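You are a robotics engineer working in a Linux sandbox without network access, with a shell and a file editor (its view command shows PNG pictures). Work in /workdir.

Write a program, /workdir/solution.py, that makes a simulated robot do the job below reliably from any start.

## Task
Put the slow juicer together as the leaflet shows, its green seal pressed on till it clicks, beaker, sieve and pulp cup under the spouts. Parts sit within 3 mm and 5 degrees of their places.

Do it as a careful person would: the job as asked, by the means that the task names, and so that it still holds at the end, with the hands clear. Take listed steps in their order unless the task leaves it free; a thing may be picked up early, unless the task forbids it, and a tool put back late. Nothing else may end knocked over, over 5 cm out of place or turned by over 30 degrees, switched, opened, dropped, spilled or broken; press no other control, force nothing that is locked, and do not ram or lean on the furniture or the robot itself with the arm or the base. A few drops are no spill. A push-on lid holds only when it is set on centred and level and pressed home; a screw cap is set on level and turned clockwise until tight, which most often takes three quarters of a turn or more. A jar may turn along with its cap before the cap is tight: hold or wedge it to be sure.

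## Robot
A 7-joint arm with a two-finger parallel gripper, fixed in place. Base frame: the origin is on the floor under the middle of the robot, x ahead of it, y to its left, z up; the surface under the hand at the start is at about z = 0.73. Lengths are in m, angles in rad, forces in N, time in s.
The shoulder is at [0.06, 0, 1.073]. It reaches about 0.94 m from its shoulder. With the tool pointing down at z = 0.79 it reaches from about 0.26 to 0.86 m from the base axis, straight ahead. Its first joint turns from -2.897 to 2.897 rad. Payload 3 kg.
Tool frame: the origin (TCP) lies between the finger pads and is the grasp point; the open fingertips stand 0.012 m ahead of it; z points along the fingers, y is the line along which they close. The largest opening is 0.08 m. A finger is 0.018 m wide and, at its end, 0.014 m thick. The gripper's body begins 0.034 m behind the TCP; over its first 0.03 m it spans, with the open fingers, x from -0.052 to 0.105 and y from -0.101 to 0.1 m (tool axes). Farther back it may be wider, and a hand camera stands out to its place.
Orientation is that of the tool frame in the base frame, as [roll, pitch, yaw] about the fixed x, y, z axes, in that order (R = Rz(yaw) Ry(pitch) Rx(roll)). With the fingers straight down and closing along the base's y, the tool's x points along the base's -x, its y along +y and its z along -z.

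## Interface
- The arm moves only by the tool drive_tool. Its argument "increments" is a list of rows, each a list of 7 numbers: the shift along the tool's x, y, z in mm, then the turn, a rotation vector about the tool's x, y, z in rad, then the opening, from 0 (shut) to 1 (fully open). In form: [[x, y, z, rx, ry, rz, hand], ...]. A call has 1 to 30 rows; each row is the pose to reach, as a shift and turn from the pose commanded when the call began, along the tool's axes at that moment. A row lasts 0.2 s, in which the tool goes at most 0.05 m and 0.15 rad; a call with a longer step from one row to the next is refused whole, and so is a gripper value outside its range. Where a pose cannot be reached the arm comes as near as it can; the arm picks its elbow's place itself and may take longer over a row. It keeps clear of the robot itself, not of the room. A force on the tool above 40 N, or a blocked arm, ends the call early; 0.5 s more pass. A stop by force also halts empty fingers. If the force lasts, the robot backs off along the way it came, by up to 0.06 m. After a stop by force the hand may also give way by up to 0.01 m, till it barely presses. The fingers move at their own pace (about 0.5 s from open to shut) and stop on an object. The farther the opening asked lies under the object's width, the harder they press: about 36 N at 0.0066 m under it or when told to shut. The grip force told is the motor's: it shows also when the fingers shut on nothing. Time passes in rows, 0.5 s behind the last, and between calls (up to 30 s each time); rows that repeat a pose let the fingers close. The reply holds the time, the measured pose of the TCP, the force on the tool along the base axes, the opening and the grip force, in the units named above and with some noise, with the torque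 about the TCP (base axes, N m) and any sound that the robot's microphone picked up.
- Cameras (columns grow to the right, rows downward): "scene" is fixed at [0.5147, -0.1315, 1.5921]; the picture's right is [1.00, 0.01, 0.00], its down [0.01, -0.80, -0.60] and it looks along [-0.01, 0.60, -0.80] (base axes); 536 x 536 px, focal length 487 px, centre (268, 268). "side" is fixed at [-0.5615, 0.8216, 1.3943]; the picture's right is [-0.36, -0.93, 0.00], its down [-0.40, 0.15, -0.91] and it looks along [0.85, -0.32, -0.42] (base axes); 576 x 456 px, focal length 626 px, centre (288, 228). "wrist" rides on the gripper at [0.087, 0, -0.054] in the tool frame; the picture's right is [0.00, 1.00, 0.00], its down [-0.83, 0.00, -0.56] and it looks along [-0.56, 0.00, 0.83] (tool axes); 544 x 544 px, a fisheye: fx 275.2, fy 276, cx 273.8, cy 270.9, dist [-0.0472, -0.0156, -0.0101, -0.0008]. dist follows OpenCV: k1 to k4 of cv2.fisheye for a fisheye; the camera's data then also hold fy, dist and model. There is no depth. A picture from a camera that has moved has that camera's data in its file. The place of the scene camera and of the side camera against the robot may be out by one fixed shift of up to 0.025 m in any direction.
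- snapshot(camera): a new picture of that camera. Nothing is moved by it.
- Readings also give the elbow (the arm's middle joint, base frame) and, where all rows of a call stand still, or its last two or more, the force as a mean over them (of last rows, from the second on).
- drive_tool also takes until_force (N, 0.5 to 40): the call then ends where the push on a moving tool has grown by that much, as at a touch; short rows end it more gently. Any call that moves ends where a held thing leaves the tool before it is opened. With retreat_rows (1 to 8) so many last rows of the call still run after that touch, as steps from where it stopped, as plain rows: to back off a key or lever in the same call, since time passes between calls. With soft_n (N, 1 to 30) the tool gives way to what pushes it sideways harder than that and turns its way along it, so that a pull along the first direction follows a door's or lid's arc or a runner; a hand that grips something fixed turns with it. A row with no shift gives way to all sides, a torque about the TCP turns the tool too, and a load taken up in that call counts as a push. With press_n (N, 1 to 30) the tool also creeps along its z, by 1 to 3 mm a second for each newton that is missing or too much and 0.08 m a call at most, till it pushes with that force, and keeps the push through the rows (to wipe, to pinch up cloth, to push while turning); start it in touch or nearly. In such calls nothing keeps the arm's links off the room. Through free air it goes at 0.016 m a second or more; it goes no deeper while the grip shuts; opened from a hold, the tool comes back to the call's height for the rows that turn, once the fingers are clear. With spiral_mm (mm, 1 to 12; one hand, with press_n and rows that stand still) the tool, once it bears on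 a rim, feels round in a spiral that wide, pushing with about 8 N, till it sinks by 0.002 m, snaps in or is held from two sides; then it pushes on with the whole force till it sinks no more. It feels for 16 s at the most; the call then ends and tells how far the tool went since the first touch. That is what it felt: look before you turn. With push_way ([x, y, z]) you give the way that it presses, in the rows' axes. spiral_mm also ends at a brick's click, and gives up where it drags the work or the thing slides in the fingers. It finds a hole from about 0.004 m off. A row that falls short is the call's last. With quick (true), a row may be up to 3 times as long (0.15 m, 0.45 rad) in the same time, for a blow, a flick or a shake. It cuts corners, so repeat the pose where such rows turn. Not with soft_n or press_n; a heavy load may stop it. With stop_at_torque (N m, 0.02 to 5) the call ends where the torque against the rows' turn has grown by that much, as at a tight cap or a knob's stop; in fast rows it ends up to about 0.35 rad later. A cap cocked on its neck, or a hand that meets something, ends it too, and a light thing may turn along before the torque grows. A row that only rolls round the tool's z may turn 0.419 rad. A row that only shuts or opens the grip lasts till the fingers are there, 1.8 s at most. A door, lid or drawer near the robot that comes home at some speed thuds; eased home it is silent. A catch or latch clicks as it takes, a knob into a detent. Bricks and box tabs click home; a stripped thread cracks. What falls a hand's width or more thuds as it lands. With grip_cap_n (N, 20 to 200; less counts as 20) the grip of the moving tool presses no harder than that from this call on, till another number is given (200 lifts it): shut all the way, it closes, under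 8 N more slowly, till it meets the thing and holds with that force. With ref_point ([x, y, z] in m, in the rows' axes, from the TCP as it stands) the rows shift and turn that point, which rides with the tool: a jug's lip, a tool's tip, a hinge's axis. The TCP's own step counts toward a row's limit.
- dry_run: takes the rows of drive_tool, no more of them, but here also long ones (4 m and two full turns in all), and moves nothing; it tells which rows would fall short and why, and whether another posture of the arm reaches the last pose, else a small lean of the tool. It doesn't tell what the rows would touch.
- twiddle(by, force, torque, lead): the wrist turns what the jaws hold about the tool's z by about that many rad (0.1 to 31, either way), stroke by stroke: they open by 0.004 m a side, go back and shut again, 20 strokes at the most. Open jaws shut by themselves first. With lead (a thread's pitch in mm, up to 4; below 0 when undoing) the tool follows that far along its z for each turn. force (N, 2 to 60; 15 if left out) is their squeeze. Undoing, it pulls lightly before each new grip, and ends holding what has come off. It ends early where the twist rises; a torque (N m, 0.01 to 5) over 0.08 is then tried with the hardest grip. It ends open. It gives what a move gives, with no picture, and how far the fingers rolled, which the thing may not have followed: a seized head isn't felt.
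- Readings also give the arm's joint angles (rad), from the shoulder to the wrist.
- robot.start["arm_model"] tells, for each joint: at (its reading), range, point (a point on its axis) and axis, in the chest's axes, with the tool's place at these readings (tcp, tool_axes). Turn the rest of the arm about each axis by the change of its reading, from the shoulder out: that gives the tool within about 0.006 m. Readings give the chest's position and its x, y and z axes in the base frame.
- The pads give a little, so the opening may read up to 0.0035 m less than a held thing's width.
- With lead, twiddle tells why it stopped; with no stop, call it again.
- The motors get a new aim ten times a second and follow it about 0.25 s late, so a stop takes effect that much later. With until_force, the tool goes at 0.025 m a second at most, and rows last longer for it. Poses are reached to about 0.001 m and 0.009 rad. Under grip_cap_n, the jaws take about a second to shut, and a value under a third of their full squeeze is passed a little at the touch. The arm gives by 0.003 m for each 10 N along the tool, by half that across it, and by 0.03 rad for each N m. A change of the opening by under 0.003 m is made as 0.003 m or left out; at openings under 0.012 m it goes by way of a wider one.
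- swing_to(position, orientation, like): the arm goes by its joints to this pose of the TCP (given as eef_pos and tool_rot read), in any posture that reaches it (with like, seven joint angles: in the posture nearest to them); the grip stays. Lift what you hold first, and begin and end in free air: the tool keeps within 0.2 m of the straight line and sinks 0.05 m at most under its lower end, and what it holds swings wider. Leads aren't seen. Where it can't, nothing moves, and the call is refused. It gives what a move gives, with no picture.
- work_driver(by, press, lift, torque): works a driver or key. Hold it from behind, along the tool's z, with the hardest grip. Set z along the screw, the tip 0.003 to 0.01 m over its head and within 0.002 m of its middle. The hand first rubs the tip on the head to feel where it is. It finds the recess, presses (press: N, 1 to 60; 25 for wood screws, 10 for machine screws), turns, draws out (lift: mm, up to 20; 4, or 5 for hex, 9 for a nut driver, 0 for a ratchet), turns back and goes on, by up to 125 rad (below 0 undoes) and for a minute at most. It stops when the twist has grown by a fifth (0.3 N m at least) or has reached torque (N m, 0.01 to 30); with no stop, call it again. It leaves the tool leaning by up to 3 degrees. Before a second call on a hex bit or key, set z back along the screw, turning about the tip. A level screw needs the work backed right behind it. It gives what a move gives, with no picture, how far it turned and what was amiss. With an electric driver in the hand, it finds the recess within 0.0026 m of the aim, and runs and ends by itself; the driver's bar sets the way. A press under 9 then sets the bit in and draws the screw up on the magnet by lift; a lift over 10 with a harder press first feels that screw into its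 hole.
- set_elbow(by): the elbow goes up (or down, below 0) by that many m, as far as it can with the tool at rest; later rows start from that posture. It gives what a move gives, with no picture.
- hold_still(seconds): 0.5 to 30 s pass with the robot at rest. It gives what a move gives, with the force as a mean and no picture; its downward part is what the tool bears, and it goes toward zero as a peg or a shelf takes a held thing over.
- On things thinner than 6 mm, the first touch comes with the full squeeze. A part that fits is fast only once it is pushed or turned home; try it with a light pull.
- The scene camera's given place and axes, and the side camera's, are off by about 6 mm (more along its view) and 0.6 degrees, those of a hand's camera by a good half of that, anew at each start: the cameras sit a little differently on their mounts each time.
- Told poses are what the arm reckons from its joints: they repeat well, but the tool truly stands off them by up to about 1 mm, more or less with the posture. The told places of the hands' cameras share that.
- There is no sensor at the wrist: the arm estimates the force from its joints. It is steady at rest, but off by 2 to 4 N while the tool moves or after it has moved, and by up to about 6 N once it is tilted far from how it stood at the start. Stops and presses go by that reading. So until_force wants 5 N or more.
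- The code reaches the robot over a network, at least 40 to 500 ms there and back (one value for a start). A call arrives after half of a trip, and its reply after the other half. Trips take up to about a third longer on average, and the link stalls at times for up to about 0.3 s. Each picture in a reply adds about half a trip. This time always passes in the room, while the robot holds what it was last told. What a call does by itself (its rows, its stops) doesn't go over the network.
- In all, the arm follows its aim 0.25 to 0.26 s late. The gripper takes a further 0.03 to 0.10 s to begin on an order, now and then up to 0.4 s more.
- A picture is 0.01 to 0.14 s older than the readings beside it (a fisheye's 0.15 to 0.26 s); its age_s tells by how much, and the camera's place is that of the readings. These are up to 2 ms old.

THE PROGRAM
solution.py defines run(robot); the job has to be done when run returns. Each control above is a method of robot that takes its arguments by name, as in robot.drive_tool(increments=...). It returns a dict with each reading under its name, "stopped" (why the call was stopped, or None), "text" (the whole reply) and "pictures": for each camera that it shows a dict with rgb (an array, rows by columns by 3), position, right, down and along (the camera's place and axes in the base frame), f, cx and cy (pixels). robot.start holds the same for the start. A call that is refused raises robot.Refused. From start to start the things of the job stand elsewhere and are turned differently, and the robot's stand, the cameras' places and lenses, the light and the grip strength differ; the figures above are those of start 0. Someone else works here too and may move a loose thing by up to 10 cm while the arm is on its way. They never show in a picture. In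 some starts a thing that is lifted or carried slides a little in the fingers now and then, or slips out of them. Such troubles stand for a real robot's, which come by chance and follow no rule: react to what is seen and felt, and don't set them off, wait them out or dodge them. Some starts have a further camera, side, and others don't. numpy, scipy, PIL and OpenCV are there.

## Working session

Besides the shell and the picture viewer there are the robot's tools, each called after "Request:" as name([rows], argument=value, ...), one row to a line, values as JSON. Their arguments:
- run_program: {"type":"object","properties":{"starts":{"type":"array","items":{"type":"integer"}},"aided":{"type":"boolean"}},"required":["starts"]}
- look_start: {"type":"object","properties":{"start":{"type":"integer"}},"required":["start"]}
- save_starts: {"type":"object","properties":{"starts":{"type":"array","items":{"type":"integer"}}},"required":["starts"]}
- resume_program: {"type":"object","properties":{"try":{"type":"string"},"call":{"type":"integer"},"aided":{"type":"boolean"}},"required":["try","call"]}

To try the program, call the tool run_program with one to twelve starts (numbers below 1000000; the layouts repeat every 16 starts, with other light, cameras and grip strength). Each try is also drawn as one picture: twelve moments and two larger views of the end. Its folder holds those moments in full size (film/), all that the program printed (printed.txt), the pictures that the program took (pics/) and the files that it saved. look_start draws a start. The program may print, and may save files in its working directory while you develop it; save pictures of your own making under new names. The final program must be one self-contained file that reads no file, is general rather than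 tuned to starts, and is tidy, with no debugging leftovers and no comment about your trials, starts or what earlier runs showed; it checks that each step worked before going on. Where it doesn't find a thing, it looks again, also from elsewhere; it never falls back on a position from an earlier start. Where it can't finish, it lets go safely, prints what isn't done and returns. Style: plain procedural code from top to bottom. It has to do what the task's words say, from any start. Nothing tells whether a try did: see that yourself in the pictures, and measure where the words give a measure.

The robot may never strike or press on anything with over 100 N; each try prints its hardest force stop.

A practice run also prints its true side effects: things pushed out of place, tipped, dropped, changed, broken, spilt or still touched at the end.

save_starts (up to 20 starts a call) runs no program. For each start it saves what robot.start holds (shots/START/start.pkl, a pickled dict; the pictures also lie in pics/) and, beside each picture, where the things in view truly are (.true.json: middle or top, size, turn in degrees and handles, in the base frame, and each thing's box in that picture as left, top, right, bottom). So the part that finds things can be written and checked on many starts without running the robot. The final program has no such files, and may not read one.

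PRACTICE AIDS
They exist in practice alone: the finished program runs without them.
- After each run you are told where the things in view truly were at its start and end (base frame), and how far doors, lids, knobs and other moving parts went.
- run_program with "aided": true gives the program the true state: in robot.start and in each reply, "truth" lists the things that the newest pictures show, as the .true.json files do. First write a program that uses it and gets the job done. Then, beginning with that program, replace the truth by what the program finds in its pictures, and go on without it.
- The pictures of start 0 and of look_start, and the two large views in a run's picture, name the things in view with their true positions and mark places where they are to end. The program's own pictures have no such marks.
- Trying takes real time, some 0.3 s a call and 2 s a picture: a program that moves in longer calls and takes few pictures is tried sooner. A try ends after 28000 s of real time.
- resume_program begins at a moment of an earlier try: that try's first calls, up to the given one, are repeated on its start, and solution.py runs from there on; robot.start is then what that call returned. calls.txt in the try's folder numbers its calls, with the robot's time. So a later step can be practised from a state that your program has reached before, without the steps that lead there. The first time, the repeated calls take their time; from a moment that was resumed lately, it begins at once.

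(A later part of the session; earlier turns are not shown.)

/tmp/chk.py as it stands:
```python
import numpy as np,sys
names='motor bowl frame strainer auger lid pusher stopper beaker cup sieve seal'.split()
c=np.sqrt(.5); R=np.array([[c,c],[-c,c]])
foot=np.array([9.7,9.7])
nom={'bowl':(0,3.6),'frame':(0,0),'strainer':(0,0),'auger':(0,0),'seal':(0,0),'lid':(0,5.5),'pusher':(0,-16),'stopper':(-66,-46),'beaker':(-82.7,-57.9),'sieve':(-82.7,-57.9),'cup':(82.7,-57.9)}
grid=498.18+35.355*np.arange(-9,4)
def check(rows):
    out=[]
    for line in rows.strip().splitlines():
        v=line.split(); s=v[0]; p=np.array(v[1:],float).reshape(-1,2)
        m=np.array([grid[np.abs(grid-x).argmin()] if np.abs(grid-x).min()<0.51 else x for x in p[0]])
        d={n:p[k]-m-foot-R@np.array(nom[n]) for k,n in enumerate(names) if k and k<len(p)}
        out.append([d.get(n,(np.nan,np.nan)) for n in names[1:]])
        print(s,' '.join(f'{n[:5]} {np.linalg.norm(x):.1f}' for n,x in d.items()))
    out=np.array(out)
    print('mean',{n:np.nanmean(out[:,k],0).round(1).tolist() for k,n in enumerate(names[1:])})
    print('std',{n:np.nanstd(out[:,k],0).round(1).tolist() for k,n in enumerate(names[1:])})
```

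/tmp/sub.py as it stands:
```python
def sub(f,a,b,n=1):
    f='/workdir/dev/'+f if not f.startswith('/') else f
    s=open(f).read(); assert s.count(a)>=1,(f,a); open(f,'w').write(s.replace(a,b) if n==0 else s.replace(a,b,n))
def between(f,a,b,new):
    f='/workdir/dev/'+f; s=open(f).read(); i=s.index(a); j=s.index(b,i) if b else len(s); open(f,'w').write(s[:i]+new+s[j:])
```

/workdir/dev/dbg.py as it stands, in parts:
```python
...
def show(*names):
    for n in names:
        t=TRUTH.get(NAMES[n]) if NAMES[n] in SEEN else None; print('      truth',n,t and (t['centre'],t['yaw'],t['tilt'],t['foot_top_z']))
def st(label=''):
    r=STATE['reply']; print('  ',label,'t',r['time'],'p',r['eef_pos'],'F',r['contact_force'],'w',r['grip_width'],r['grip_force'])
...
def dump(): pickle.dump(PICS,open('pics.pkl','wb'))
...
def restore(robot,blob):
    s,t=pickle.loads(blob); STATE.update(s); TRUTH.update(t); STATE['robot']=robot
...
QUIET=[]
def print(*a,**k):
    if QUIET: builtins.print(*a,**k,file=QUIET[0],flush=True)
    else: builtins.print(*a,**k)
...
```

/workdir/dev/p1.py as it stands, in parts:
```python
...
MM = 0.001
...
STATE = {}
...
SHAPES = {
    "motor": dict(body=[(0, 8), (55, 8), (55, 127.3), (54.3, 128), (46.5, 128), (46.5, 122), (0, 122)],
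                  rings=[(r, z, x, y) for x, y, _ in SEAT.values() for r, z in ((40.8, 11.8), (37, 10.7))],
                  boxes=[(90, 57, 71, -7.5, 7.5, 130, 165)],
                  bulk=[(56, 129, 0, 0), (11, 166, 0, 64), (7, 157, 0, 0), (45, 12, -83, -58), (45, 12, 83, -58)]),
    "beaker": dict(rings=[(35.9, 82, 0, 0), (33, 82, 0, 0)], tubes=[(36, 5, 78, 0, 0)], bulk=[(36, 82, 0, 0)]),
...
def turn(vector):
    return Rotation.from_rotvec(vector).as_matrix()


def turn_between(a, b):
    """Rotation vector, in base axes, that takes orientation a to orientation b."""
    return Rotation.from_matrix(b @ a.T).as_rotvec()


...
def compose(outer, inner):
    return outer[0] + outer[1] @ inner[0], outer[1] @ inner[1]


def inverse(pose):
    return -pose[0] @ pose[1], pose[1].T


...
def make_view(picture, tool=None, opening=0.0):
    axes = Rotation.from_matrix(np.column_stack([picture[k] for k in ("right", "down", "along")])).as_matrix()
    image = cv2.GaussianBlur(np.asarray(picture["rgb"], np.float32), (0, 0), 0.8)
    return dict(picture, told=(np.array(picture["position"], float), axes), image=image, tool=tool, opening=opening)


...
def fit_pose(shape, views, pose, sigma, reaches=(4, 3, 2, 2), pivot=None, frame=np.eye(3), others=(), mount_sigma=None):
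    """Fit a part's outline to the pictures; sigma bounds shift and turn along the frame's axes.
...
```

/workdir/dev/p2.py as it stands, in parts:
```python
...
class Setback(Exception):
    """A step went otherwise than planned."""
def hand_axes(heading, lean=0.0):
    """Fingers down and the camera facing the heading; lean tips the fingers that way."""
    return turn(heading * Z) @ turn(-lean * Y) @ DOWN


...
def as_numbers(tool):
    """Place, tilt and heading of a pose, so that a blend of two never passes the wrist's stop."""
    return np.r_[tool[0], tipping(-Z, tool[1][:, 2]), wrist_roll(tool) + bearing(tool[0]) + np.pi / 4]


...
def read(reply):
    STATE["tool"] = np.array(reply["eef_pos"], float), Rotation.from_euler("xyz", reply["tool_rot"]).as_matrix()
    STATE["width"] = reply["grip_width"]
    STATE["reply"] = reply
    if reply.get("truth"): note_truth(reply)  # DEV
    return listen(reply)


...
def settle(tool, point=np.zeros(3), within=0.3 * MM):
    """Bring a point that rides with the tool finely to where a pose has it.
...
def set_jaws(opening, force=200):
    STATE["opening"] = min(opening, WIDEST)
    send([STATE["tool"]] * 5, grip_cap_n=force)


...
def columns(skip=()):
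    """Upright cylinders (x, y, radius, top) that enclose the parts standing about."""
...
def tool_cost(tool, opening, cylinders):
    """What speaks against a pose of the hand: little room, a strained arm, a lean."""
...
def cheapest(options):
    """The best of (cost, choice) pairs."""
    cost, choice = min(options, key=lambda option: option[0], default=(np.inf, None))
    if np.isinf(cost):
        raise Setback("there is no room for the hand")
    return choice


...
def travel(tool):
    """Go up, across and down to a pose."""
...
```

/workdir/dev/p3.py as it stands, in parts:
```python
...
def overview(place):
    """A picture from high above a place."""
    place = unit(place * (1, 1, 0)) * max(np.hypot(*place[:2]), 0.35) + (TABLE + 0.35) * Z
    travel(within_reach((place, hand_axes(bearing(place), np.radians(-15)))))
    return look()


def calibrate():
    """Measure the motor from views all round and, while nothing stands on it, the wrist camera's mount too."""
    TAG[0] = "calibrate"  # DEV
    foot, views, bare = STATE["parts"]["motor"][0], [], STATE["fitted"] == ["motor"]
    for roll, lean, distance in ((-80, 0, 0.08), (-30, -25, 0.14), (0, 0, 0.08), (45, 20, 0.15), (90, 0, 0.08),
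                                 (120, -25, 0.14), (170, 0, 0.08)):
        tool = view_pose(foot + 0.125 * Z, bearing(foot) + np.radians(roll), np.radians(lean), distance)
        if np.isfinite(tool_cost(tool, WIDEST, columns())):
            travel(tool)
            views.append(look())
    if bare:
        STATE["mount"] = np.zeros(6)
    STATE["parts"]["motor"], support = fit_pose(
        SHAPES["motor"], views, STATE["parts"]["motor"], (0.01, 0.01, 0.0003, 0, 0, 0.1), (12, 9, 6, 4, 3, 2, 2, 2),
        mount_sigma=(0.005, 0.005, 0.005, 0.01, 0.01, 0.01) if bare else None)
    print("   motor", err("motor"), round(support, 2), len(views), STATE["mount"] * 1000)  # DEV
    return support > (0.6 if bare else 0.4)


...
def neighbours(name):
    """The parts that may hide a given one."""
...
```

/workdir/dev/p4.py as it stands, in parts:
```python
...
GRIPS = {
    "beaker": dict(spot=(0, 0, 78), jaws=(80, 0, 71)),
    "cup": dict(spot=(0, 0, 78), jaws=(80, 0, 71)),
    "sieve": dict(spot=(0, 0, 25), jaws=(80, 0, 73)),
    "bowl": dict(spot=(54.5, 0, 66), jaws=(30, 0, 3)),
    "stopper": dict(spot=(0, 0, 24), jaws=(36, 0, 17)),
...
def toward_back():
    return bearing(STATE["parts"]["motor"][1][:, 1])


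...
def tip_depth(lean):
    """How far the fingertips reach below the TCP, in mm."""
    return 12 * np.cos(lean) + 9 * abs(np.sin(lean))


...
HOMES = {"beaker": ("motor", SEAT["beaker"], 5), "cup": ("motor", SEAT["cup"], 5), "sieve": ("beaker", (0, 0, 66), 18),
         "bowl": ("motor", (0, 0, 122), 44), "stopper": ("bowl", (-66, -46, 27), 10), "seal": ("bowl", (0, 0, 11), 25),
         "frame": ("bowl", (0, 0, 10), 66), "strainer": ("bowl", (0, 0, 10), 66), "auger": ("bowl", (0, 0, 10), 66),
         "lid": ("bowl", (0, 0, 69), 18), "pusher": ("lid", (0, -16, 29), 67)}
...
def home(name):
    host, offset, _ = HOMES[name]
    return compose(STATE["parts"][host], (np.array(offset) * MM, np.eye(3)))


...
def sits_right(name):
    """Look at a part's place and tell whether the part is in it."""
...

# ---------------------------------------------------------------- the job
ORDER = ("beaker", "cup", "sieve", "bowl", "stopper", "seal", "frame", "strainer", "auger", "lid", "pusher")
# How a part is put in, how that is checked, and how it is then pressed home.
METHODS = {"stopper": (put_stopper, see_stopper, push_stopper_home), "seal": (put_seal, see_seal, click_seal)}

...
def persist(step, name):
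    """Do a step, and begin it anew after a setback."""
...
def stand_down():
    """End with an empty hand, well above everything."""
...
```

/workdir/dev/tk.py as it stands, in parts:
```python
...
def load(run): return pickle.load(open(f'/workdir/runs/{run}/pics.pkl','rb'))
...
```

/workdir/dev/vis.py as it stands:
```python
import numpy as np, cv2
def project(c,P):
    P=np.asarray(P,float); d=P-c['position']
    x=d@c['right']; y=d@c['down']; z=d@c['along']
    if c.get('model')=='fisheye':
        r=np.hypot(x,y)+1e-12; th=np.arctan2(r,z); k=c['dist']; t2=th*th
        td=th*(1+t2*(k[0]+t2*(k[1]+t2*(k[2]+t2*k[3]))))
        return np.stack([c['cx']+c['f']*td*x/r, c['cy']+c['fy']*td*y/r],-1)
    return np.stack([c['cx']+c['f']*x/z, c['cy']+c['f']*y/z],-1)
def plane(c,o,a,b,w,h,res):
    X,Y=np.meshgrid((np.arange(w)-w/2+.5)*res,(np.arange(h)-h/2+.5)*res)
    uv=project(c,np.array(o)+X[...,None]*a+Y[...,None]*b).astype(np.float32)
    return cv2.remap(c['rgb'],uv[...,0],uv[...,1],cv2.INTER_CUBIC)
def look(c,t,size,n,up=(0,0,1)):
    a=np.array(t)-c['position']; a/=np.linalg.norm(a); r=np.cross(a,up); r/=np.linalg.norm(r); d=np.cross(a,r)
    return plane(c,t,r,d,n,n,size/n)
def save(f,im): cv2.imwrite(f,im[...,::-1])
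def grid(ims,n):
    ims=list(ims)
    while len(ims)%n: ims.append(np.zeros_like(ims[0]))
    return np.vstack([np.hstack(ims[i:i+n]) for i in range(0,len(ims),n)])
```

```bash
cd /workdir; ls runs/076_start314/pics | grep png | tr '\n' ' '; cat runs/076_start314/pics/$(ls runs/076_start314/pics | grep wrist.json | sed -n 3p); cat dev/tk.py
```

```text
000_scene.png 000_side.png 000_wrist.png 001_scene.png 006_wrist.png 011_wrist.png 016_wrist.png 021_wrist.png 026_wrist.png 031_wrist.png 036_wrist.png 041_wrist.png 047_wrist.png 052_wrist.png 057_wrist.png 062_wrist.png 067_wrist.png 080_wrist.png 098_wrist.png 103_wrist.png 108_wrist.png 121_wrist.png 130_wrist.png 135_wrist.png 139_wrist.png 150_wrist.png 167_wrist.png 171_wrist.png 175_wrist.png 185_wrist.png 199_wrist.png 204_wrist.png 208_wrist.png 214_wrist.png 221_wrist.png 236_wrist.png 257_wrist.png 262_wrist.png 278_wrist.png 282_wrist.png 286_wrist.png 291_wrist.png 306_wrist.png 315_wrist.png 323_wrist.png 328_wrist.png 332_wrist.png 336_wrist.png 345_wrist.png 365_wrist.png 369_wrist.png 373_wrist.png 378_wrist.png 382_wrist.png 386_wrist.png 394_wrist.png 408_wrist.png 412_wrist.png 416_wrist.png 425_wrist.png 439_wrist.png 443_wrist.png 447_wrist.png 455_wrist.png 467_wrist.png 471_wrist.png 475_wrist.png 483_wrist.png 494_wrist.png 498_wrist.png 502_wrist.png 506_wrist.png 515_wrist.png 524_wrist.png {"position": [0.4543, 0.4198, 0.9872], "right": [0.7076, 0.7066, -0.0007], "down": [0.5832, -0.5833, 0.5654], "along": [0.3991, -0.4005, -0.8249], "f": 275.2, "cx": 273.8, "cy": 270.9, "fy": 276.0, "dist": [-0.0472, -0.0156, -0.0101, -0.0008], "model": "fisheye", "age_s": 0.172}import sys,pickle; sys.path.insert(0,'/workdir/dev')
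exec(''.join(open(f'/workdir/dev/{f}.py').read() for f in ('p1','p1b','dbg','p2','p3','p4')))
import vis
np.set_printoptions(precision=2,suppress=True,linewidth=200)
U=np.array([1,-1,0])/2**.5; V=np.array([1,1,0])/2**.5
def load(run): return pickle.load(open(f'/workdir/runs/{run}/pics.pkl','rb'))
def mv(c): return make_view(c,c['tool'],c.get('width',0.08))
def crop(v,t,size,n,draw=(),up=None):
    eye=camera(v)[0]; a=unit(t-eye); r=unit(np.cross(a,up if up is not None else Z if abs(a[2])<.995 else V)); d=np.cross(a,r)
    g=(np.arange(n)-n/2+.5)*size/n; P=t+g[None,:,None]*r+g[:,None,None]*d
    im=sample(np.ascontiguousarray(v['rgb']),project(v,P)).copy()
    for it in draw:
        p=outline(it[0],it[1],v)[0] if isinstance(it,tuple) else it
        q=eye+(p-eye)*(((t-eye)@a)/((p-eye)@a))[:,None]-t
        for x,y in zip(q@r,q@d): cv2.circle(im,(int(round((x/size*n+n/2-.5)*16)),int(round((y/size*n+n/2-.5)*16))),14,(255,0,255),-1,cv2.LINE_AA,4)
    return im
def label(im,s): cv2.putText(im,s,(4,14),0,.45,(0,0,0),3); cv2.putText(im,s,(4,14),0,.45,(255,255,0),1); return im
def sheet(ims,n): vis.save('/tmp/a.png',vis.grid(ims,n))
import os
def pics(lo,tags,hi=999):
    for r in sorted(os.listdir('/workdir/runs')):
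        if not os.path.exists(f'/workdir/runs/{r}/pics.pkl') or not lo<=int(r[:3])<=hi: continue
        for c in load(r):
            if any(c['name'].startswith(t) for t in tags):
                TRUTH.clear()
                for t in c['truth'] or []: TRUTH[t['name']]=t
                SEEN[:]=list(TRUTH)
                STATE.update(mount=c['mount'],held=c['held'],tool=c['tool'],width=c['width'],grip=c['grip'],parts=dict(c['parts'])); DBG.clear()
                yield r[:3]+'_'+r.split('start')[1],c
import json
def shot(s,cam='wrist'):
    d=pickle.load(open(f'/workdir/shots/{s}/start.pkl','rb')); TRUTH.clear()
    for cm in ('wrist','side','scene'):
        for t in json.load(open(f'/workdir/shots/{s}/pics/000_{cm}.true.json'))['things']: TRUTH[t['name']]=t
    STATE['mount']=np.zeros(6); tool=np.array(d['eef_pos']),Rotation.from_euler('xyz',d['tool_rot']).as_matrix()
    return make_view(d['pictures'][cam],tool if cam=='wrist' else None,.08)
SHOTS=list(range(16))+list(range(100,160))
```

```bash
cd /workdir; cat > /tmp/rep.py <<'P'
exec(open('/workdir/dev/tk.py').read())
from PIL import Image
import glob
def views_of(run,s):
    d=pickle.load(open(f'/workdir/shots/{s}/start.pkl','rb'))
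    tool=np.array(d['eef_pos']),Rotation.from_euler('xyz',d['tool_rot']).as_matrix()
    v=make_view(d['pictures']['wrist'],tool,.08); mount=compose(inverse(v['told']),tool)
    out={}
    for f in sorted(glob.glob(f'/workdir/runs/{run}_start{s}/pics/*wrist.json')):
        c=json.load(open(f)); c['rgb']=np.array(Image.open(f[:-4]+'png').convert('RGB'))
        v=make_view(c,None,.08); v['tool']=compose(v['told'],mount); out[int(os.path.basename(f)[:3])]=v
    return out
P
python3 - <<'P'
exec(open('/tmp/rep.py').read())
for s,m in ((314,(498.18,356.76)),(310,(427.47,356.76)),(315,(533.54,462.83)),(305,(533.54,392.1))):
    vs=views_of('076',s); ks=sorted(vs)
    foot=np.r_[np.array(m)+10,730]*MM; true=(foot,turn(-np.pi/4*Z))
    cal=[k for k in ks if np.linalg.norm(vs[k]['tool'][0]-foot-0.2*Z)<0.13][:9]
    cal=[k for k in cal if k<46]
    STATE['mount']=np.zeros(6)
    pose,sup=fit_pose(SHAPES['motor'],[vs[k] for k in cal],true,(0.01,0.01,0.0003,0,0,0.1),(12,9,6,4,3,2,2,2),mount_sigma=(.005,.005,.005,.01,.01,.01))
    print(s,cal,'motor',(pose[0]-foot)*1000,np.degrees(turn_between(true[1],pose[1]))[2].round(2),round(sup,2),STATE['mount']*1000)
    for k in cal:
        p,su=fit_pose(SHAPES['motor'],[vs[k]],pose,(0.01,0.01,0.0003,0,0,0.1),(3,2,2))
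        print('    ',k,(p[0]-pose[0])*1000,np.degrees(turn_between(pose[1],p[1]))[2].round(2),round(su,2))
P
```

```text
314 [11, 16, 21, 26, 31, 36, 41] motor [-0.48 -1.11  0.  ] 1.0 0.74 [  3.82   0.74  -3.15  -2.05  20.87 -12.62]
     11 [ 0.12  0.23 -0.21] 0.04 0.76
     16 [ 0.53 -0.42  0.08] -0.24 0.87
     21 [-0.02 -0.06  0.07] 0.14 0.86
     26 [-0.18  0.15 -0.21] 0.07 0.86
     31 [-0.33  0.01  0.08] -0.01 0.71
     36 [0.61 0.13 0.04] 0.07 0.72
     41 [-0.17  0.22  0.09] -0.09 0.67
310 [11, 16, 20, 25, 30, 35, 40] motor [-1.01  0.54 -0.22] -0.01 0.74 [ 3.84 -0.87 -2.48 -4.   -0.86 -2.83]
     11 [ 0.13  0.18 -0.05] 0.15 0.71
     16 [ 0.13 -0.07  0.04] 0.09 0.77
     20 [-0.09  0.01 -0.09] -0.02 0.83
     25 [ 0.17  0.02 -0.09] -0.02 0.78
     30 [-0.22 -0.2   0.06] 0.11 0.66
     35 [-0.13  0.17  0.1 ] -0.17 0.75
     40 [-0.06  0.11  0.02] 0.21 0.67
315 [11, 16, 21, 26, 31, 36] motor [ 0.39 -0.7  -0.02] -0.13 0.79 [ -0.87  -1.62  -3.8  -11.18   2.69  -4.27]
     11 [-0.1  -0.17 -0.12] -0.15 0.77
     16 [-0.    0.08  0.01] 0.06 0.87
     21 [ 0.09  0.12 -0.07] -0.04 0.86
     26 [ 0.09 -0.29  0.01] 0.04 0.69
     31 [-0.03  0.11  0.05] -0.07 0.86
     36 [-0.03 -0.19  0.05] 0.1 0.66
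305 [11, 16, 21, 26, 31, 36, 41] motor [-0.64 -1.4  -0.53] -0.21 0.71 [-1.97  1.41 -0.28 -7.31 -2.43  5.97]
     11 [ 0.19  0.14 -0.13] -0.05 0.68
     16 [0.14 0.06 0.07] 0.1 0.77
     21 [-0.06 -0.11  0.02] -0.01 0.85
     26 [ 0.31 -0.17 -0.07] -0.08 0.76
     31 [-0.25 -0.16 -0.03] 0.21 0.7
     36 [-0.76  0.01  0.  ] -0.15 0.73
     41 [ 0.14  0.19 -0.03] -0.03 0.62
```

```bash
cd /workdir; python3 - <<'P'
exec(open('/tmp/rep.py').read())
for s,m in ((314,(498.18,356.76)),(310,(427.47,356.76)),(315,(533.54,462.83)),(305,(533.54,392.1))):
    vs=views_of('076',s); ks=sorted(vs)
    foot=np.r_[np.array(m)+10,730]*MM; true=(foot,turn(-np.pi/4*Z))
    cal=[k for k in ks if np.linalg.norm(vs[k]['tool'][0]-foot-0.2*Z)<0.13 and k<46]
    over=[k for k in ks if vs[k]['tool'][0][2]>1.06 and 0<k<66]
    for name,use,reaches in (('cal',cal,(12,9,6,4,3,2,2,2)),('long',cal,(12,9,6,4,3,3,3,2,2,2,2,2,2,2,2,2)),('over',cal+over,(12,9,6,4,3,2,2,2)),('overlong',cal+over,(12,9,6,4,3,3,3,2,2,2,2,2,2,2,2,2))):
      for d in (0,2,-2):
        STATE['mount']=np.zeros(6)
        pose,sup=fit_pose(SHAPES['motor'],[vs[k] for k in use],(true[0],turn(np.radians(d)*Z)@true[1]),(0.01,0.01,0.0003,0,0,0.1),reaches,mount_sigma=(.005,.005,.005,.01,.01,.01))
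        print(s,name,len(use),d,'motor',(pose[0]-foot)*1000,np.degrees(turn_between(true[1],pose[1]))[2].round(2),round(sup,2),STATE['mount']*1000)
P
```

```text
314 cal 7 0 motor [-0.48 -1.11  0.  ] 1.0 0.74 [  3.82   0.74  -3.15  -2.05  20.87 -12.62]
314 cal 7 2 motor [-0.48 -1.11  0.01] 1.0 0.74 [  3.84   0.74  -3.15  -2.04  20.82 -12.67]
314 cal 7 -2 motor [-0.48 -1.11  0.  ] 1.0 0.74 [  3.83   0.72  -3.16  -2.11  20.81 -12.57]
314 long 7 0 motor [-0.48 -1.11  0.01] 1.0 0.74 [  3.84   0.75  -3.15  -2.    20.81 -12.66]
314 long 7 2 motor [-0.48 -1.11  0.01] 1.01 0.74 [  3.82   0.75  -3.15  -2.01  20.92 -12.68]
314 long 7 -2 motor [-0.48 -1.11  0.01] 1.0 0.74 [  3.84   0.75  -3.14  -2.01  20.79 -12.62]
314 over 12 0 motor [-0.28 -1.11 -0.05] 0.03 0.74 [ 3.82  0.43 -2.93 -2.81 17.92  1.7 ]
314 over 12 2 motor [-0.28 -1.11 -0.05] 0.03 0.74 [ 3.82  0.42 -2.92 -2.83 17.92  1.72]
314 over 12 -2 motor [-0.27 -1.12 -0.06] 0.03 0.74 [ 3.81  0.42 -2.92 -2.83 17.93  1.73]
314 overlong 12 0 motor [-0.28 -1.12 -0.06] 0.03 0.74 [ 3.81  0.41 -2.93 -2.86 17.94  1.69]
314 overlong 12 2 motor [-0.27 -1.11 -0.06] 0.03 0.74 [ 3.81  0.4  -2.92 -2.9  17.94  1.69]
314 overlong 12 -2 motor [-0.28 -1.12 -0.06] 0.03 0.74 [ 3.82  0.42 -2.92 -2.84 17.93  1.7 ]
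310 cal 7 0 motor [-1.01  0.54 -0.22] -0.01 0.74 [ 3.84 -0.87 -2.48 -4.   -0.86 -2.83]
310 cal 7 2 motor [-1.01  0.54 -0.22] -0.01 0.74 [ 3.82 -0.88 -2.48 -4.04 -0.81 -2.73]
310 cal 7 -2 motor [-1.01  0.54 -0.22] -0.01 0.74 [ 3.83 -0.87 -2.48 -4.   -0.86 -2.75]
310 long 7 0 motor [-1.02  0.55 -0.22] -0.01 0.74 [ 3.83 -0.88 -2.48 -4.04 -0.85 -2.74]
310 long 7 2 motor [-1.02  0.55 -0.22] -0.01 0.74 [ 3.84 -0.87 -2.48 -3.99 -0.89 -2.75]
310 long 7 -2 motor [-1.01  0.54 -0.22] -0.02 0.74 [ 3.84 -0.86 -2.47 -3.94 -0.91 -2.68]
310 over 12 0 motor [-0.98  0.51 -0.38] 0.09 0.71 [ 3.64 -0.33 -2.2  -1.27  0.42 -4.46]
310 over 12 2 motor [-0.98  0.51 -0.39] 0.09 0.71 [ 3.65 -0.33 -2.19 -1.25  0.39 -4.45]
310 over 12 -2 motor [-0.98  0.51 -0.39] 0.09 0.71 [ 3.64 -0.34 -2.19 -1.28  0.4  -4.45]
310 overlong 12 0 motor [-0.98  0.51 -0.38] 0.09 0.71 [ 3.63 -0.33 -2.19 -1.29  0.45 -4.51]
310 overlong 12 2 motor [-0.98  0.51 -0.39] 0.09 0.71 [ 3.63 -0.33 -2.19 -1.26  0.43 -4.44]
310 overlong 12 -2 motor [-0.98  0.51 -0.39] 0.09 0.71 [ 3.65 -0.32 -2.18 -1.22  0.38 -4.43]
315 cal 6 0 motor [ 0.39 -0.7  -0.02] -0.13 0.79 [ -0.87  -1.62  -3.8  -11.18   2.69  -4.27]
315 cal 6 2 motor [ 0.39 -0.7  -0.02] -0.13 0.79 [ -0.86  -1.63  -3.8  -11.21   2.65  -4.31]
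315 cal 6 -2 motor [ 0.39 -0.7  -0.02] -0.14 0.79 [ -0.86  -1.61  -3.79 -11.14   2.65  -4.22]
315 long 6 0 motor [ 0.39 -0.7  -0.02] -0.13 0.79 [ -0.84  -1.61  -3.78 -11.1    2.58  -4.35]
315 long 6 2 motor [ 0.4  -0.7  -0.02] -0.13 0.79 [ -0.84  -1.61  -3.78 -11.1    2.61  -4.37]
315 long 6 -2 motor [ 0.39 -0.7  -0.02] -0.13 0.79 [ -0.85  -1.61  -3.79 -11.11   2.61  -4.3 ]
315 over 11 0 motor [ 0.43 -0.75 -0.16] 0.08 0.8 [ -1.36  -1.58  -3.74 -10.59   5.49  -7.15]
315 over 11 2 motor [ 0.43 -0.75 -0.16] 0.08 0.8 [ -1.36  -1.58  -3.74 -10.61   5.49  -7.17]
315 over 11 -2 motor [ 0.43 -0.75 -0.16] 0.08 0.8 [ -1.35  -1.58  -3.74 -10.6    5.49  -7.16]
315 overlong 11 0 motor [ 0.43 -0.75 -0.16] 0.08 0.8 [ -1.36  -1.58  -3.74 -10.61   5.49  -7.16]
315 overlong 11 2 motor [ 0.43 -0.75 -0.16] 0.08 0.8 [ -1.35  -1.58  -3.74 -10.58   5.49  -7.17]
315 overlong 11 -2 motor [ 0.43 -0.75 -0.17] 0.08 0.8 [ -1.36  -1.58  -3.74 -10.61   5.49  -7.16]
305 cal 7 0 motor [-0.64 -1.4  -0.53] -0.21 0.71 [-1.97  1.41 -0.28 -7.31 -2.43  5.97]
305 cal 7 2 motor [-0.64 -1.41 -0.53] -0.2 0.71 [-1.98  1.4  -0.29 -7.36 -2.34  5.77]
305 cal 7 -2 motor [-0.64 -1.4  -0.53] -0.22 0.71 [-1.96  1.42 -0.29 -7.28 -2.47  5.99]
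305 long 7 0 motor [-0.64 -1.4  -0.53] -0.22 0.71 [-1.94  1.43 -0.26 -7.23 -2.55  6.03]
305 long 7 2 motor [-0.64 -1.4  -0.54] -0.21 0.71 [-1.96  1.4  -0.28 -7.37 -2.43  5.89]
305 long 7 -2 motor [-0.64 -1.41 -0.53] -0.22 0.71 [-1.95  1.41 -0.29 -7.34 -2.5   5.99]
305 over 12 0 motor [-0.64 -1.36 -0.71] 0.02 0.7 [-1.75  2.28  0.18 -3.16 -2.54  2.31]
305 over 12 2 motor [-0.64 -1.36 -0.72] 0.02 0.7 [-1.74  2.26  0.17 -3.21 -2.56  2.33]
305 over 12 -2 motor [-0.63 -1.36 -0.71] 0.02 0.7 [-1.73  2.3   0.18 -3.1  -2.58  2.32]
305 overlong 12 0 motor [-0.63 -1.36 -0.72] 0.02 0.7 [-1.74  2.28  0.18 -3.16 -2.56  2.37]
305 overlong 12 2 motor [-0.63 -1.36 -0.71] 0.02 0.7 [-1.76  2.28  0.17 -3.18 -2.53  2.34]
305 overlong 12 -2 motor [-0.63 -1.36 -0.71] 0.02 0.7 [-1.74  2.32  0.19 -3.05 -2.59  2.37]
```

Request:
save_starts(starts=[304,306,307,308,309,311,312,313])

```text
shots/304: start.pkl, pics/000_scene.true.json, pics/000_wrist.true.json, pics/000_side.true.json
shots/306: start.pkl, pics/000_scene.true.json, pics/000_wrist.true.json, pics/000_side.true.json
shots/307: start.pkl, pics/000_scene.true.json, pics/000_wrist.true.json, pics/000_side.true.json
shots/308: start.pkl, pics/000_scene.true.json, pics/000_wrist.true.json, pics/000_side.true.json
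shots/309: start.pkl, pics/000_scene.true.json, pics/000_wrist.true.json, pics/000_side.true.json
shots/311: start.pkl, pics/000_scene.true.json, pics/000_wrist.true.json, pics/000_side.true.json
shots/312: start.pkl, pics/000_scene.true.json, pics/000_wrist.true.json, pics/000_side.true.json
shots/313: start.pkl, pics/000_scene.true.json, pics/000_wrist.true.json, pics/000_side.true.json
```

```bash
cd /workdir; cat >> /tmp/rep.py <<'P'
ROWS='''
304 463 392 475 405 473 402 473 403 472 402 477 406 463 391 393 416 373 419 491 303 373 419 472 402
305 534 392 547 405 544 403 544 402 544 402 549 407 534 392 464 416 445 420 561 303 445 420 544 402
306 392 392 404 404 401 401 401 402 401 402 405 405 390 390 322 416 302 419 419 302 303 420 401 401
307 534 392 546 405 543 402 543 402 543 402 547 406 532 391 464 417 444 419 561 302 445 419 543 402
308 498 428 510 440 507 437 508 437 507 437 512 442 498 427 428 452 409 455 526 338 410 454 507 437
309 392 392 404 404 401 402 401 402 401 402 404 405 389 391 322 417 302 420 419 303 303 420 401 402
310 428 357 440 369 437 367 438 367 437 367 441 372 426 358 358 382 338 384 455 268 337 383 437 367
311 534 392 546 404 544 402 544 402 543 401 546 406 532 391 464 415 443 419 560 303 443 419 543 402
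312 534 392 546 404 542 401 543 401 543 401 547 405 532 390 464 414 444 419 560 302 444 419 543 401
313 569 286 582 299 579 297 579 297 579 296 583 301 569 286 499 310 479 313 597 196 480 313 579 296
314 498 357 511 369 509 367 509 366 507 366 512 369 498 353 429 378 409 382 527 266 409 382 508 366
315 534 463 546 475 543 472 543 473 543 472 547 475 532 459 463 486 444 490 560 373 445 490 543 472
'''
exec(open('/tmp/chk.py').read())
END={}
for line in ROWS.strip().splitlines():
    v=line.split(); p=np.array(v[1:],float).reshape(-1,2)
    m=np.array([grid[np.abs(grid-x).argmin()] if np.abs(grid-x).min()<0.51 else x for x in p[0]])
    END[int(v[0])]=m,{n:p[k]-m-foot-R@np.array(nom[n]) for k,n in enumerate(names) if k}
P
python3 - <<'P'
exec(open('/tmp/rep.py').read())
for s in (310,315):
    vs=views_of('076',s); ks=sorted(vs); f=np.r_[END[s][0]+9.7,730]*MM
    for k in ks:
        t=vs[k]['tool']
        if k>190 and np.linalg.norm((t[0]-f)[:2])<0.09: print(s,k,(t[0]-f)*1000,np.degrees(as_numbers(t)[3:]).round())
P
```

```text
310 193 [ 38.65 -35.32 246.26] [-0.  1.  0. 47.]
310 200 [ 36.4  -37.42 245.83] [-1.  2.  0. 43.]
310 205 [ 38.72 -34.57 246.89] [-1.  1.  0. 48.]
310 217 [ 34.93 -38.53 246.36] [-2.  2.  0. 42.]
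310 226 [ -1.37   3.32 242.06] [  0.  -0.   0. 135.]
310 230 [ -0.25   1.35 241.78] [-0.  0.  0. 45.]
310 262 [-80.87  17.99 197.99] [-18. -38.   0. 154.]
310 285 [-81.22  15.47 271.62] [  0.   0.  -0. -30.]
310 290 [-79.21  15.51 270.66] [-0.  0.  0. 40.]
310 304 [-80.82  14.43 271.15] [  0.   0.  -0. -30.]
310 309 [-79.02  15.83 270.44] [-0. -0.  0. 40.]
310 323 [-81.51  14.7  271.16] [  0.  -0.   0. -30.]
310 328 [-79.63  15.7  270.81] [-0. -0.  0. 40.]
310 346 [ -0.16   1.97 187.55] [-1.  0.  0. 31.]
310 362 [ -1.59   3.43 271.6 ] [ -0.  -0.   0. 135.]
310 366 [ -0.28   2.08 270.97] [-0.  0.  0. 45.]
310 386 [-11.05  -0.45 279.1 ] [ -0.  -0.   0. 109.]
310 416 [ -0.8    4.2  271.48] [  0.  -0.   0. 135.]
310 420 [  0.45   1.91 271.74] [ 0.  0. -0. 45.]
310 424 [ -1.67   2.97 241.76] [ -0.   0.   0. 135.]
310 428 [ -0.31   1.06 242.5 ] [ 0. -0.  0. 45.]
310 446 [  0.49   2.47 272.78] [-0. -0.  0. 45.]
310 463 [  0.04   2.6  227.83] [-0. -0.  0. 45.]
310 482 [  0.13   2.12 277.87] [-0. -0.  0. 44.]
310 498 [ -0.46   2.2  234.19] [-0. -0.  0. 44.]
310 518 [ -0.46   2.48 286.11] [ 0. -0.  0. 44.]
310 533 [ -0.04   1.77 246.6 ] [ 0. -0.  0. 44.]
310 564 [-12.73 -11.22 309.72] [ -0.  -0.   0. -15.]
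310 575 [ -0.93   4.18 325.95] [ -0.  -0.   0. 135.]
310 579 [  0.15   2.03 326.35] [-0.  0.  0. 45.]
310 603 [-10.9   -9.73 380.95] [-0.  0.  0. 44.]
310 613 [-10.8   -8.78 337.87] [-0. -0.  0. 44.]
315 194 [  1.96  -1.59 241.16] [ -0.  -0.   0. 135.]
315 198 [  1.27  -1.02 241.83] [ 0. -0.  0. 45.]
315 230 [-76.26  14.8  198.48] [-18. -35.   0. 153.]
315 251 [-77.2   15.03 270.53] [ -0.  -0.   0. -31.]
315 255 [-77.65  14.24 270.45] [-0. -0.  0. 39.]
315 271 [-77.58  15.39 270.61] [  0.  -0.   0. -30.]
315 275 [-77.18  13.81 269.97] [ 0. -0.  0. 39.]
315 291 [-77.31  14.63 270.76] [ -0.  -0.   0. -31.]
315 295 [-78.09  14.31 270.1 ] [-0. -0.  0. 39.]
315 348 [  1.52  -0.7  187.57] [-0. -0.  0. 30.]
315 364 [  2.93  -0.22 272.28] [ -0.  -0.   0. 135.]
315 368 [  1.85  -1.1  271.33] [-0.  0.  0. 45.]
315 385 [ 12.6    5.15 277.52] [ -0.  -0.   0. 125.]
315 406 [-11.54   1.34 277.9 ] [-0. -0.  0. 82.]
315 435 [  2.92  -1.4  270.9 ] [ -0.  -0.   0. 135.]
315 439 [  2.13  -0.58 270.88] [ 0. -0.  0. 45.]
315 444 [  2.19  -1.38 241.02] [ -0.  -0.   0. 135.]
315 448 [  1.01  -1.54 241.83] [-0.  0.  0. 45.]
315 464 [  0.79  -2.55 272.  ] [ 0. -0.  0. 45.]
315 474 [  0.21  -0.93 227.08] [-0.  0.  0. 45.]
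315 492 [  0.38  -1.7  277.28] [-0.  0.  0. 45.]
315 502 [  0.97  -1.79 233.31] [-0. -0.  0. 45.]
315 521 [  1.32  -1.46 285.94] [ 0. -0.  0. 45.]
315 537 [  0.86  -1.51 246.21] [-0.  0.  0. 44.]
315 554 [-11.25 -12.9  309.4 ] [-0.  0.  0. 40.]
315 563 [  1.67  -1.11 324.92] [ -0.  -0.   0. 135.]
315 567 [  0.77  -1.65 325.62] [-0.  0.  0. 45.]
315 584 [ -9.47 -13.05 379.69] [ 7. -7.  0. 45.]
315 596 [ -9.63 -13.13 337.06] [-0.  0.  0. 46.]
```

```bash
cd /workdir; cat > /tmp/r2.py <<'P'
exec(open('/tmp/rep.py').read())
res={}
for s in END:
    vs=views_of('076',s); ks=sorted(vs); f=np.r_[END[s][0]+9.7,730]*MM; true=(f,turn(-np.pi/4*Z))
    near=lambda k,z,r=0.02: np.linalg.norm((vs[k]['tool'][0]-f)[:2])<r and abs(vs[k]['tool'][0][2]-0.73-z)<0.003
    cal=[k for k in ks if np.linalg.norm(vs[k]['tool'][0]-f-0.2*Z)<0.13 and k<46]
    over=[k for k in ks if vs[k]['tool'][0][2]>1.06 and 40<k<60][:3]
    over=[over[0],over[2]] if len(over)>2 else over
    for name,use in (('old',cal),('new',cal+over)):
        STATE.update(mount=np.zeros(6),parts={},held=None)
        pose,sup=fit_pose(SHAPES['motor'],[vs[k] for k in use],true,(0.01,0.01,0.0003,0,0,0.1),(12,9,6,4,3,2,2,2),mount_sigma=(.005,.005,.005,.01,.01,.01))
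        STATE['parts']['motor']=pose; line=f"{s} {name} yaw {np.degrees(turn_between(true[1],pose[1]))[2]:5.2f}"
        ideal={}
        for n in ORDER:
            STATE['parts'][n]=ideal[n]=home(n)
        allp=dict(STATE['parts'])
        for n,pk in (('bowl',[k for k in ks if near(k,.2415,.007)][-2:]),('lid',[k for k in ks if near(k,.3255,.007)][-2:]),('pusher',ks[-1:])):
            STATE['parts']={m:allp[m] for m in ('motor',)+ORDER[:ORDER.index('seal' if n=='bowl' else n)+1]}
            p,su=fit_pose(SHAPES[n],[vs[k] for k in pk],ideal[n],(0.002,0.002,0.002,0.03,0.03,0.03),(6,4,3,2,2),others=neighbours(n))
            mid=p[0]+p[1]@np.array((0,*{'bowl':(0,40),'lid':(0,40),'pusher':(0,39)}[n]))*MM
            d=(p[0]-ideal[n][0])[:2]*1000; dm=(mid-ideal[n][0])[:2]*1000
            line+=f" | {n} {d.round(1)} mid {dm.round(1)} true {END[s][1][n].round(1)}"
            res.setdefault((name,n),[]).append((d-END[s][1][n],dm-END[s][1][n]))
        print(line)
for k,v in res.items():
    v=np.array(v); print(k,'mean',v.mean(0).round(2).tolist(),'std',v.std(0).round(2).tolist())
P
python3 /tmp/r2.py
```

```text
304 old yaw  0.25 | bowl [0.2 0.6] mid [0.3 0.4] true [-0.1  0.6] | lid [1.1 0.5] mid [1.1 0.5] true [0.6 0.3] | pusher [0.1 1.6] mid [1.  1.4] true [1.8 0.5]
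304 new yaw  0.04 | bowl [0.3 0.6] mid [0.3 0.5] true [-0.1  0.6] | lid [1.1 0.5] mid [1.1 0.5] true [0.6 0.3] | pusher [0.1 1.7] mid [1.2 1.5] true [1.8 0.5]
305 old yaw -0.21 | bowl [ 0.3 -0.4] mid [ 0.5 -0.9] true [1.2 0.6] | lid [0.8 0. ] mid [ 1.2 -0.2] true [1.9 1.3] | pusher [0.3 2.1] mid [1.3 1.7] true [2.1 1.5]
305 new yaw -0.05 | bowl [ 0.1 -0.6] mid [ 0.2 -0.6] true [1.2 0.6] | lid [1.1 0.1] mid [ 1.2 -0.1] true [1.9 1.3] | pusher [2.2 0.7] mid [2.3 1.5] true [2.1 1.5]
306 old yaw -0.06 | bowl [-0.7  0. ] mid [-0.8 -0. ] true [-0.4 -0.4] | lid [0.  0.2] mid [0.  0.2] true [-0.7 -0.7] | pusher [-0.2  0.3] mid [-0.2  0.4] true [-0.5 -0.5]
306 new yaw  0.02 | bowl [-0.7  0. ] mid [-0.8  0.1] true [-0.4 -0.4] | lid [0.  0.2] mid [-0.   0.2] true [-0.7 -0.7] | pusher [-0.2  0.4] mid [-0.1  0.5] true [-0.5 -0.5]
307 old yaw  0.12 | bowl [-0.5  0.8] mid [-0.5  0.7] true [0.2 0.6] | lid [-0.1  1.2] mid [-0.2  1.1] true [-0.1  0.3] | pusher [ 0.8 -0.6] mid [ 0.4 -0.1] true [0.1 0.5]
307 new yaw  0.05 | bowl [-0.6  0.8] mid [-0.6  0.8] true [0.2 0.6] | lid [-0.1  1.2] mid [-0.1  1.2] true [-0.1  0.3] | pusher [ 0.8 -0.5] mid [0.5 0.1] true [0.1 0.5]
308 old yaw  0.19 | bowl [-0.6 -0.1] mid [-0.5 -0.3] true [-0.4 -0.2] | lid [-0.  -0.2] mid [-0.  -0.3] true [0.2 0.4] | pusher [ 1.5 -0.2] mid [1.5 0.7] true [1.4 0.6]
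308 new yaw -0.00 | bowl [-0.6 -0.1] mid [-0.5 -0.2] true [-0.4 -0.2] | lid [ 0.  -0.2] mid [-0.  -0.3] true [0.2 0.4] | pusher [ 1.7 -0.1] mid [1.8 0.8] true [1.4 0.6]
309 old yaw -0.38 | bowl [-0.9 -0.2] mid [-0.9 -0.3] true [-0.4 -0.4] | lid [-1.1 -0.2] mid [-1.1 -0.3] true [-1.7 -0.7] | pusher [-0.2  0.2] mid [-0.6  0.3] true [-1.5  0.5]
309 new yaw -0.12 | bowl [-1.  -0.2] mid [-0.9 -0.2] true [-0.4 -0.4] | lid [-1.1 -0.1] mid [-1.2 -0.3] true [-1.7 -0.7] | pusher [-0.2  0.4] mid [-0.6  0.6] true [-1.5  0.5]
310 old yaw -0.02 | bowl [0.5 0.8] mid [0.5 0.3] true [-0.2 -0. ] | lid [1. 1.] mid [1.  0.9] true [-0.6  1.7] | pusher [0.9 0.6] mid [0.6 1.8] true [-0.4  2.9]
310 new yaw  0.06 | bowl [0.4 0.7] mid [0.4 0.6] true [-0.2 -0. ] | lid [1.  1.1] mid [0.9 1. ] true [-0.6  1.7] | pusher [1.2 0.8] mid [0.9 2.2] true [-0.4  2.9]
311 old yaw -0.04 | bowl [ 0.5 -0.1] mid [ 0.5 -0.3] true [ 0.2 -0.4] | lid [-0.  -0.1] mid [ 0.  -0.2] true [-1.1  0.3] | pusher [ 0.4 -1.1] mid [ 0.5 -0.4] true [0.1 0.5]
311 new yaw -0.03 | bowl [ 0.4 -0.1] mid [ 0.5 -0.2] true [ 0.2 -0.4] | lid [-0.1 -0.1] mid [-0.  -0.2] true [-1.1  0.3] | pusher [ 0.4 -1.1] mid [ 0.5 -0.4] true [0.1 0.5]
312 old yaw  0.19 | bowl [-0.2 -0.2] mid [-0.  -0.4] true [ 0.2 -0.4] | lid [0.1 0.1] mid [0.1 0. ] true [-0.1 -0.7] | pusher [ 1.5 -0.8] mid [ 1.1 -0.4] true [ 0.1 -0.5]
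312 new yaw  0.12 | bowl [-0.2 -0.2] mid [-0.1 -0.4] true [ 0.2 -0.4] | lid [0.1 0.1] mid [0.1 0. ] true [-0.1 -0.7] | pusher [ 1.5 -0.7] mid [ 1.1 -0.3] true [ 0.1 -0.5]
313 old yaw  0.30 | bowl [0.2 0.4] mid [0.2 0.2] true [0.9 0.7] | lid [1.  1.1] mid [1. 1.] true [0.5 1.4] | pusher [1.9 0.2] mid [1.7 0.8] true [1.7 1.6]
313 new yaw  0.07 | bowl [0.2 0.4] mid [0.1 0.3] true [0.9 0.7] | lid [1.  1.1] mid [1. 1.] true [0.5 1.4] | pusher [2.  0.1] mid [1.9 0.8] true [1.7 1.6]
314 old yaw  1.00 | bowl [1.1 0.5] mid [1.1 0.6] true [ 0.6 -0. ] | lid [2.1 0.5] mid [2.2 0.6] true [ 0.2 -1.3] | pusher [ 0.3 -0.5] mid [ 1.5 -0.5] true [ 1.4 -2.1]
314 new yaw  0.04 | bowl [1.1 0.4] mid [1.2 0.4] true [ 0.6 -0. ] | lid [2.  0.4] mid [2.2 0.5] true [ 0.2 -1.3] | pusher [ 0.5 -0.8] mid [ 1.8 -1. ] true [ 1.4 -2.1]
315 old yaw -0.13 | bowl [-0.2 -0.3] mid [-0.3 -0.4] true [ 0.2 -0.1] | lid [0.5 0.1] mid [0.5 0.1] true [-0.1 -1.4] | pusher [-0.8 -0.6] mid [ 0.1 -1.2] true [ 0.1 -2.2]
315 new yaw  0.08 | bowl [-0.3 -0.3] mid [-0.4 -0.4] true [ 0.2 -0.1] | lid [0.4 0.2] mid [0.4 0.1] true [-0.1 -1.4] | pusher [-0.7 -0.4] mid [ 0.1 -1.1] true [ 0.1 -2.2]
('old', 'bowl') mean [[-0.2, 0.08], [-0.17, -0.1]] std [[0.52, 0.43], [0.5, 0.52]]
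('old', 'lid') mean [[0.54, 0.29], [0.56, 0.21]] std [[0.75, 0.91], [0.71, 0.97]]
('old', 'pusher') mean [[0.01, -0.16], [0.2, 0.1]] std [[1.08, 1.25], [0.56, 0.81]]
('new', 'bowl') mean [[-0.24, 0.05], [-0.23, -0.01]] std [[0.54, 0.47], [0.55, 0.46]]
('new', 'lid') mean [[0.55, 0.3], [0.55, 0.26]] std [[0.7, 0.9], [0.71, 0.93]]
('new', 'pusher') mean [[0.25, -0.23], [0.41, 0.18]] std [[0.93, 1.21], [0.48, 0.73]]
```

```bash
cd /workdir; python3 - <<'P'
exec(open('/tmp/sub.py').read())
sub('p3.py','''    foot, views, bare = STATE["parts"]["motor"][0], [], STATE["fitted"] == ["motor"]
''','''    (foot, axes), views, bare = STATE["parts"]["motor"], [], STATE["fitted"] == ["motor"]
''')
sub('p3.py','''    if bare:
        STATE["mount"] = np.zeros(6)
''','''    views += [overview(foot + aside * axes[:, 0]) for aside in (0.26, -0.26)]  # these tell the motor's turn from the mount's
    if bare:
        STATE["mount"] = np.zeros(6)
''')
sub('p4.py','''# ---------------------------------------------------------------- the job
''','''# ---------------------------------------------------------------- the pusher
def centre_pusher(name):
    """The play of bowl, lid and pusher adds up. Pinching the pusher's head from two sides centres it over the motor."""
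    (foot, axes), bowl = STATE["parts"]["motor"], STATE["parts"]["bowl"][0]
    axis = bowl + np.clip(foot - bowl, -0.8 * MM, 0.8 * MM) + axes @ HOMES[name][1] * MM
    head = np.r_[axis[:2], home(name)[0][2] + 0.069]
    way_in, _, width = np.array(GRIPS[name]["jaws"]) * MM
    for heading in (toward_back(), toward_back() + np.pi / 2):
        tools = [(head + tip_depth(lean) * MM * Z, hand_axes(heading + flip, lean))
                 for flip in (0, np.pi) for lean in np.radians([0, 10, -10, 20, -20])]
        tool, STATE["opening"] = cheapest([(tool_cost(tool, way_in, columns([name, "lid"])), tool) for tool in tools]), way_in
        travel(tool)
        settle(tool)
        st("pinch")  # DEV
        for opening in (width + 6 * MM, width - 4 * MM, way_in):
            set_jaws(opening, 20)
            st("  jaws")  # DEV
    if not sits_right(name):
        raise Setback("it is not in its place")


# ---------------------------------------------------------------- the job
''')
sub('p4.py','''# How a part is put in, how that is checked, and how it is then pressed home.
METHODS = {"stopper": (put_stopper, see_stopper, push_stopper_home), "seal": (put_seal, see_seal, click_seal)}''','''# How a part is put in, how that is checked, and how it is then brought home.
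METHODS = {"stopper": (put_stopper, see_stopper, push_stopper_home), "seal": (put_seal, see_seal, click_seal),
           "pusher": (put_plain, sits_right, centre_pusher)}''')
P
cat dev/e_res.py; cat mk.sh callat.sh; ls runs/073_start212; for r in 212 214 215 217 218 220 226 227; do ./callat.sh 073_start$r pusher; done
```

```text
def run(robot):
    QUIET.append(open('log.txt','w'))
    try:
        restore(robot,BLOB); read(robot.start); STATE.setdefault('final',True)
        STATE['held']=None
        if 'bowl' not in STATE['parts']: STATE['parts']['bowl']=compose(STATE['tool'],STATE['grip'])
        rise()
        install('bowl'); install('stopper')
        builtins.print('END',STATE['fitted'][-1])
    except Exception as e:
        print(traceback.format_exc()); builtins.print('FAILED',STATE['fitted'][-1],repr(e))
    finally:
        dump()
#!/bin/bash
# mk.sh [state.pkl] : development build
cd /workdir
cat dev/p1.py dev/p1b.py dev/dbg.py dev/p2.py dev/p3.py dev/p4.py > solution.py
if [ -n "$1" ]; then python3 -c "print('BLOB =',repr(open('$1','rb').read())); print('AGAIN =','$1'.endswith('_in.pkl'))" >> solution.py; fi
cat dev/e.py >> solution.py
python3 -c "import solution"
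#!/bin/bash
# callat.sh run label : call number of a mark
t=$(grep "^MARK $2 " /workdir/runs/$1/log.txt | tail -1 | cut -d' ' -f3); grep -E "[ =]$t( |s|$|:)" /workdir/runs/$1/calls.txt | cut -c1-120
calls.txt
film
film.png
log.txt
pics
pics.pkl
printed.txt
solution.py
state_auger.pkl
state_auger_held.pkl
state_beaker.pkl
state_beaker_held.pkl
state_bowl.pkl
state_bowl_held.pkl
state_cup.pkl
state_cup_held.pkl
state_frame.pkl
state_frame_held.pkl
state_lid.pkl
state_lid_held.pkl
state_pusher.pkl
state_pusher_held.pkl
state_seal.pkl
state_seal_held.pkl
state_seal_in.pkl
state_sieve.pkl
state_sieve_held.pkl
state_stopper.pkl
state_stopper_held.pkl
state_stopper_in.pkl
state_strainer.pkl
state_strainer_held.pkl
state_survey.pkl
472 898.1 s drive_tool
473 898.1 s snapshot
464 920.0 s drive_tool
534 1100.8 s drive_tool
510 984.7 s drive_tool
461 1011.5 s drive_tool
544 1080.4 s drive_tool
498 983.2 s drive_tool
512 975.3 s drive_tool
```

```bash
cd /workdir; cat > dev/e.py <<'P'


def run(robot):
    QUIET.append(open('log.txt','w'))
    try:
        restore(robot,BLOB); read(robot.start)
        sits_right('pusher'); show('motor','bowl','lid','auger')
        persist(centre_pusher,'pusher'); show('motor','bowl','lid','auger')
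        stand_down()
    except Exception as e:
        print(traceback.format_exc()); builtins.print('FAILED',STATE['fitted'][-1],repr(e))
    finally:
        dump()
P
./mk.sh runs/073_start215/state_pusher.pkl
```

```text
(no output)
```

Request:
resume_program(try="073_start215", call=534, aided=true)

```text
start 215: the program ran to its end; ended at 1154 s after 29 calls; force stops 0; side effects: none; picture: runs/079_start215/film.png
truly, at the start (base frame, m): juicer motor middle [0.534, 0.392, 0.812], turned -45.0 degrees; juicer bowl middle [0.253, 0.521, 0.774], turned -45.0 degrees; wiper frame middle [0.313, 0.641, 0.762], turned -45.0 degrees; juicer strainer middle [0.429, 0.576, 0.765], turned -45.0 degrees; auger middle [0.687, 0.056, 0.771], turned -45.0 degrees; chute lid middle [0.606, 0.159, 0.781], turned -45.0 degrees; fruit pusher middle [0.849, 0.212, 0.773], turned -45.0 degrees; spout stopper middle [0.287, 0.351, 0.741], turned 94.0 degrees; juice beaker middle [0.674, 0.26, 0.775], turned -45.0 degrees; pulp cup middle [0.745, 0.175, 0.775], turned -45.0 degrees; froth sieve middle [0.778, 0.293, 0.747], turned -45.0 degrees; green seal middle [0.56, 0.715, 0.734], turned -4.0 degrees; left draining tray middle [0.33, 0.568, 0.736], turned -45.0 degrees
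truly, at the end (base frame, m): juicer motor middle [0.534, 0.392, 0.812], turned -45.0 degrees; juicer bowl middle [0.546, 0.405, 0.892], turned -46.0 degrees; wiper frame middle [0.543, 0.403, 0.89], turned -41.0 degrees; juicer strainer middle [0.544, 0.403, 0.893], turned -41.0 degrees; auger middle [0.543, 0.402, 0.9], turned -6.0 degrees; chute lid middle [0.548, 0.407, 0.968], turned -46.0 degrees; fruit pusher middle [0.533, 0.392, 0.989], turned -22.0 degrees; spout stopper middle [0.464, 0.418, 0.891], turned 59.0 degrees; juice beaker middle [0.445, 0.42, 0.779], turned -80.0 degrees; pulp cup middle [0.56, 0.303, 0.779], turned 0.0 degrees; froth sieve middle [0.445, 0.42, 0.817], turned -40.0 degrees; green seal middle [0.543, 0.402, 0.867], turned -73.0 degrees
truly, parts that move: coffee mill drawer slides from 0 (shut) to 70 (open) mm: -0 at the start, -0 to -0 on the way, -0 at the end; coffee mill crank turns from 0 (shut) to 360 (open) degrees: -0 at the start, -0 to -0 on the way, -0 at the end
```

```bash
cd /workdir; cat runs/077*/log.txt
```

```text
cat: 'runs/077*/log.txt': No such file or directory
```

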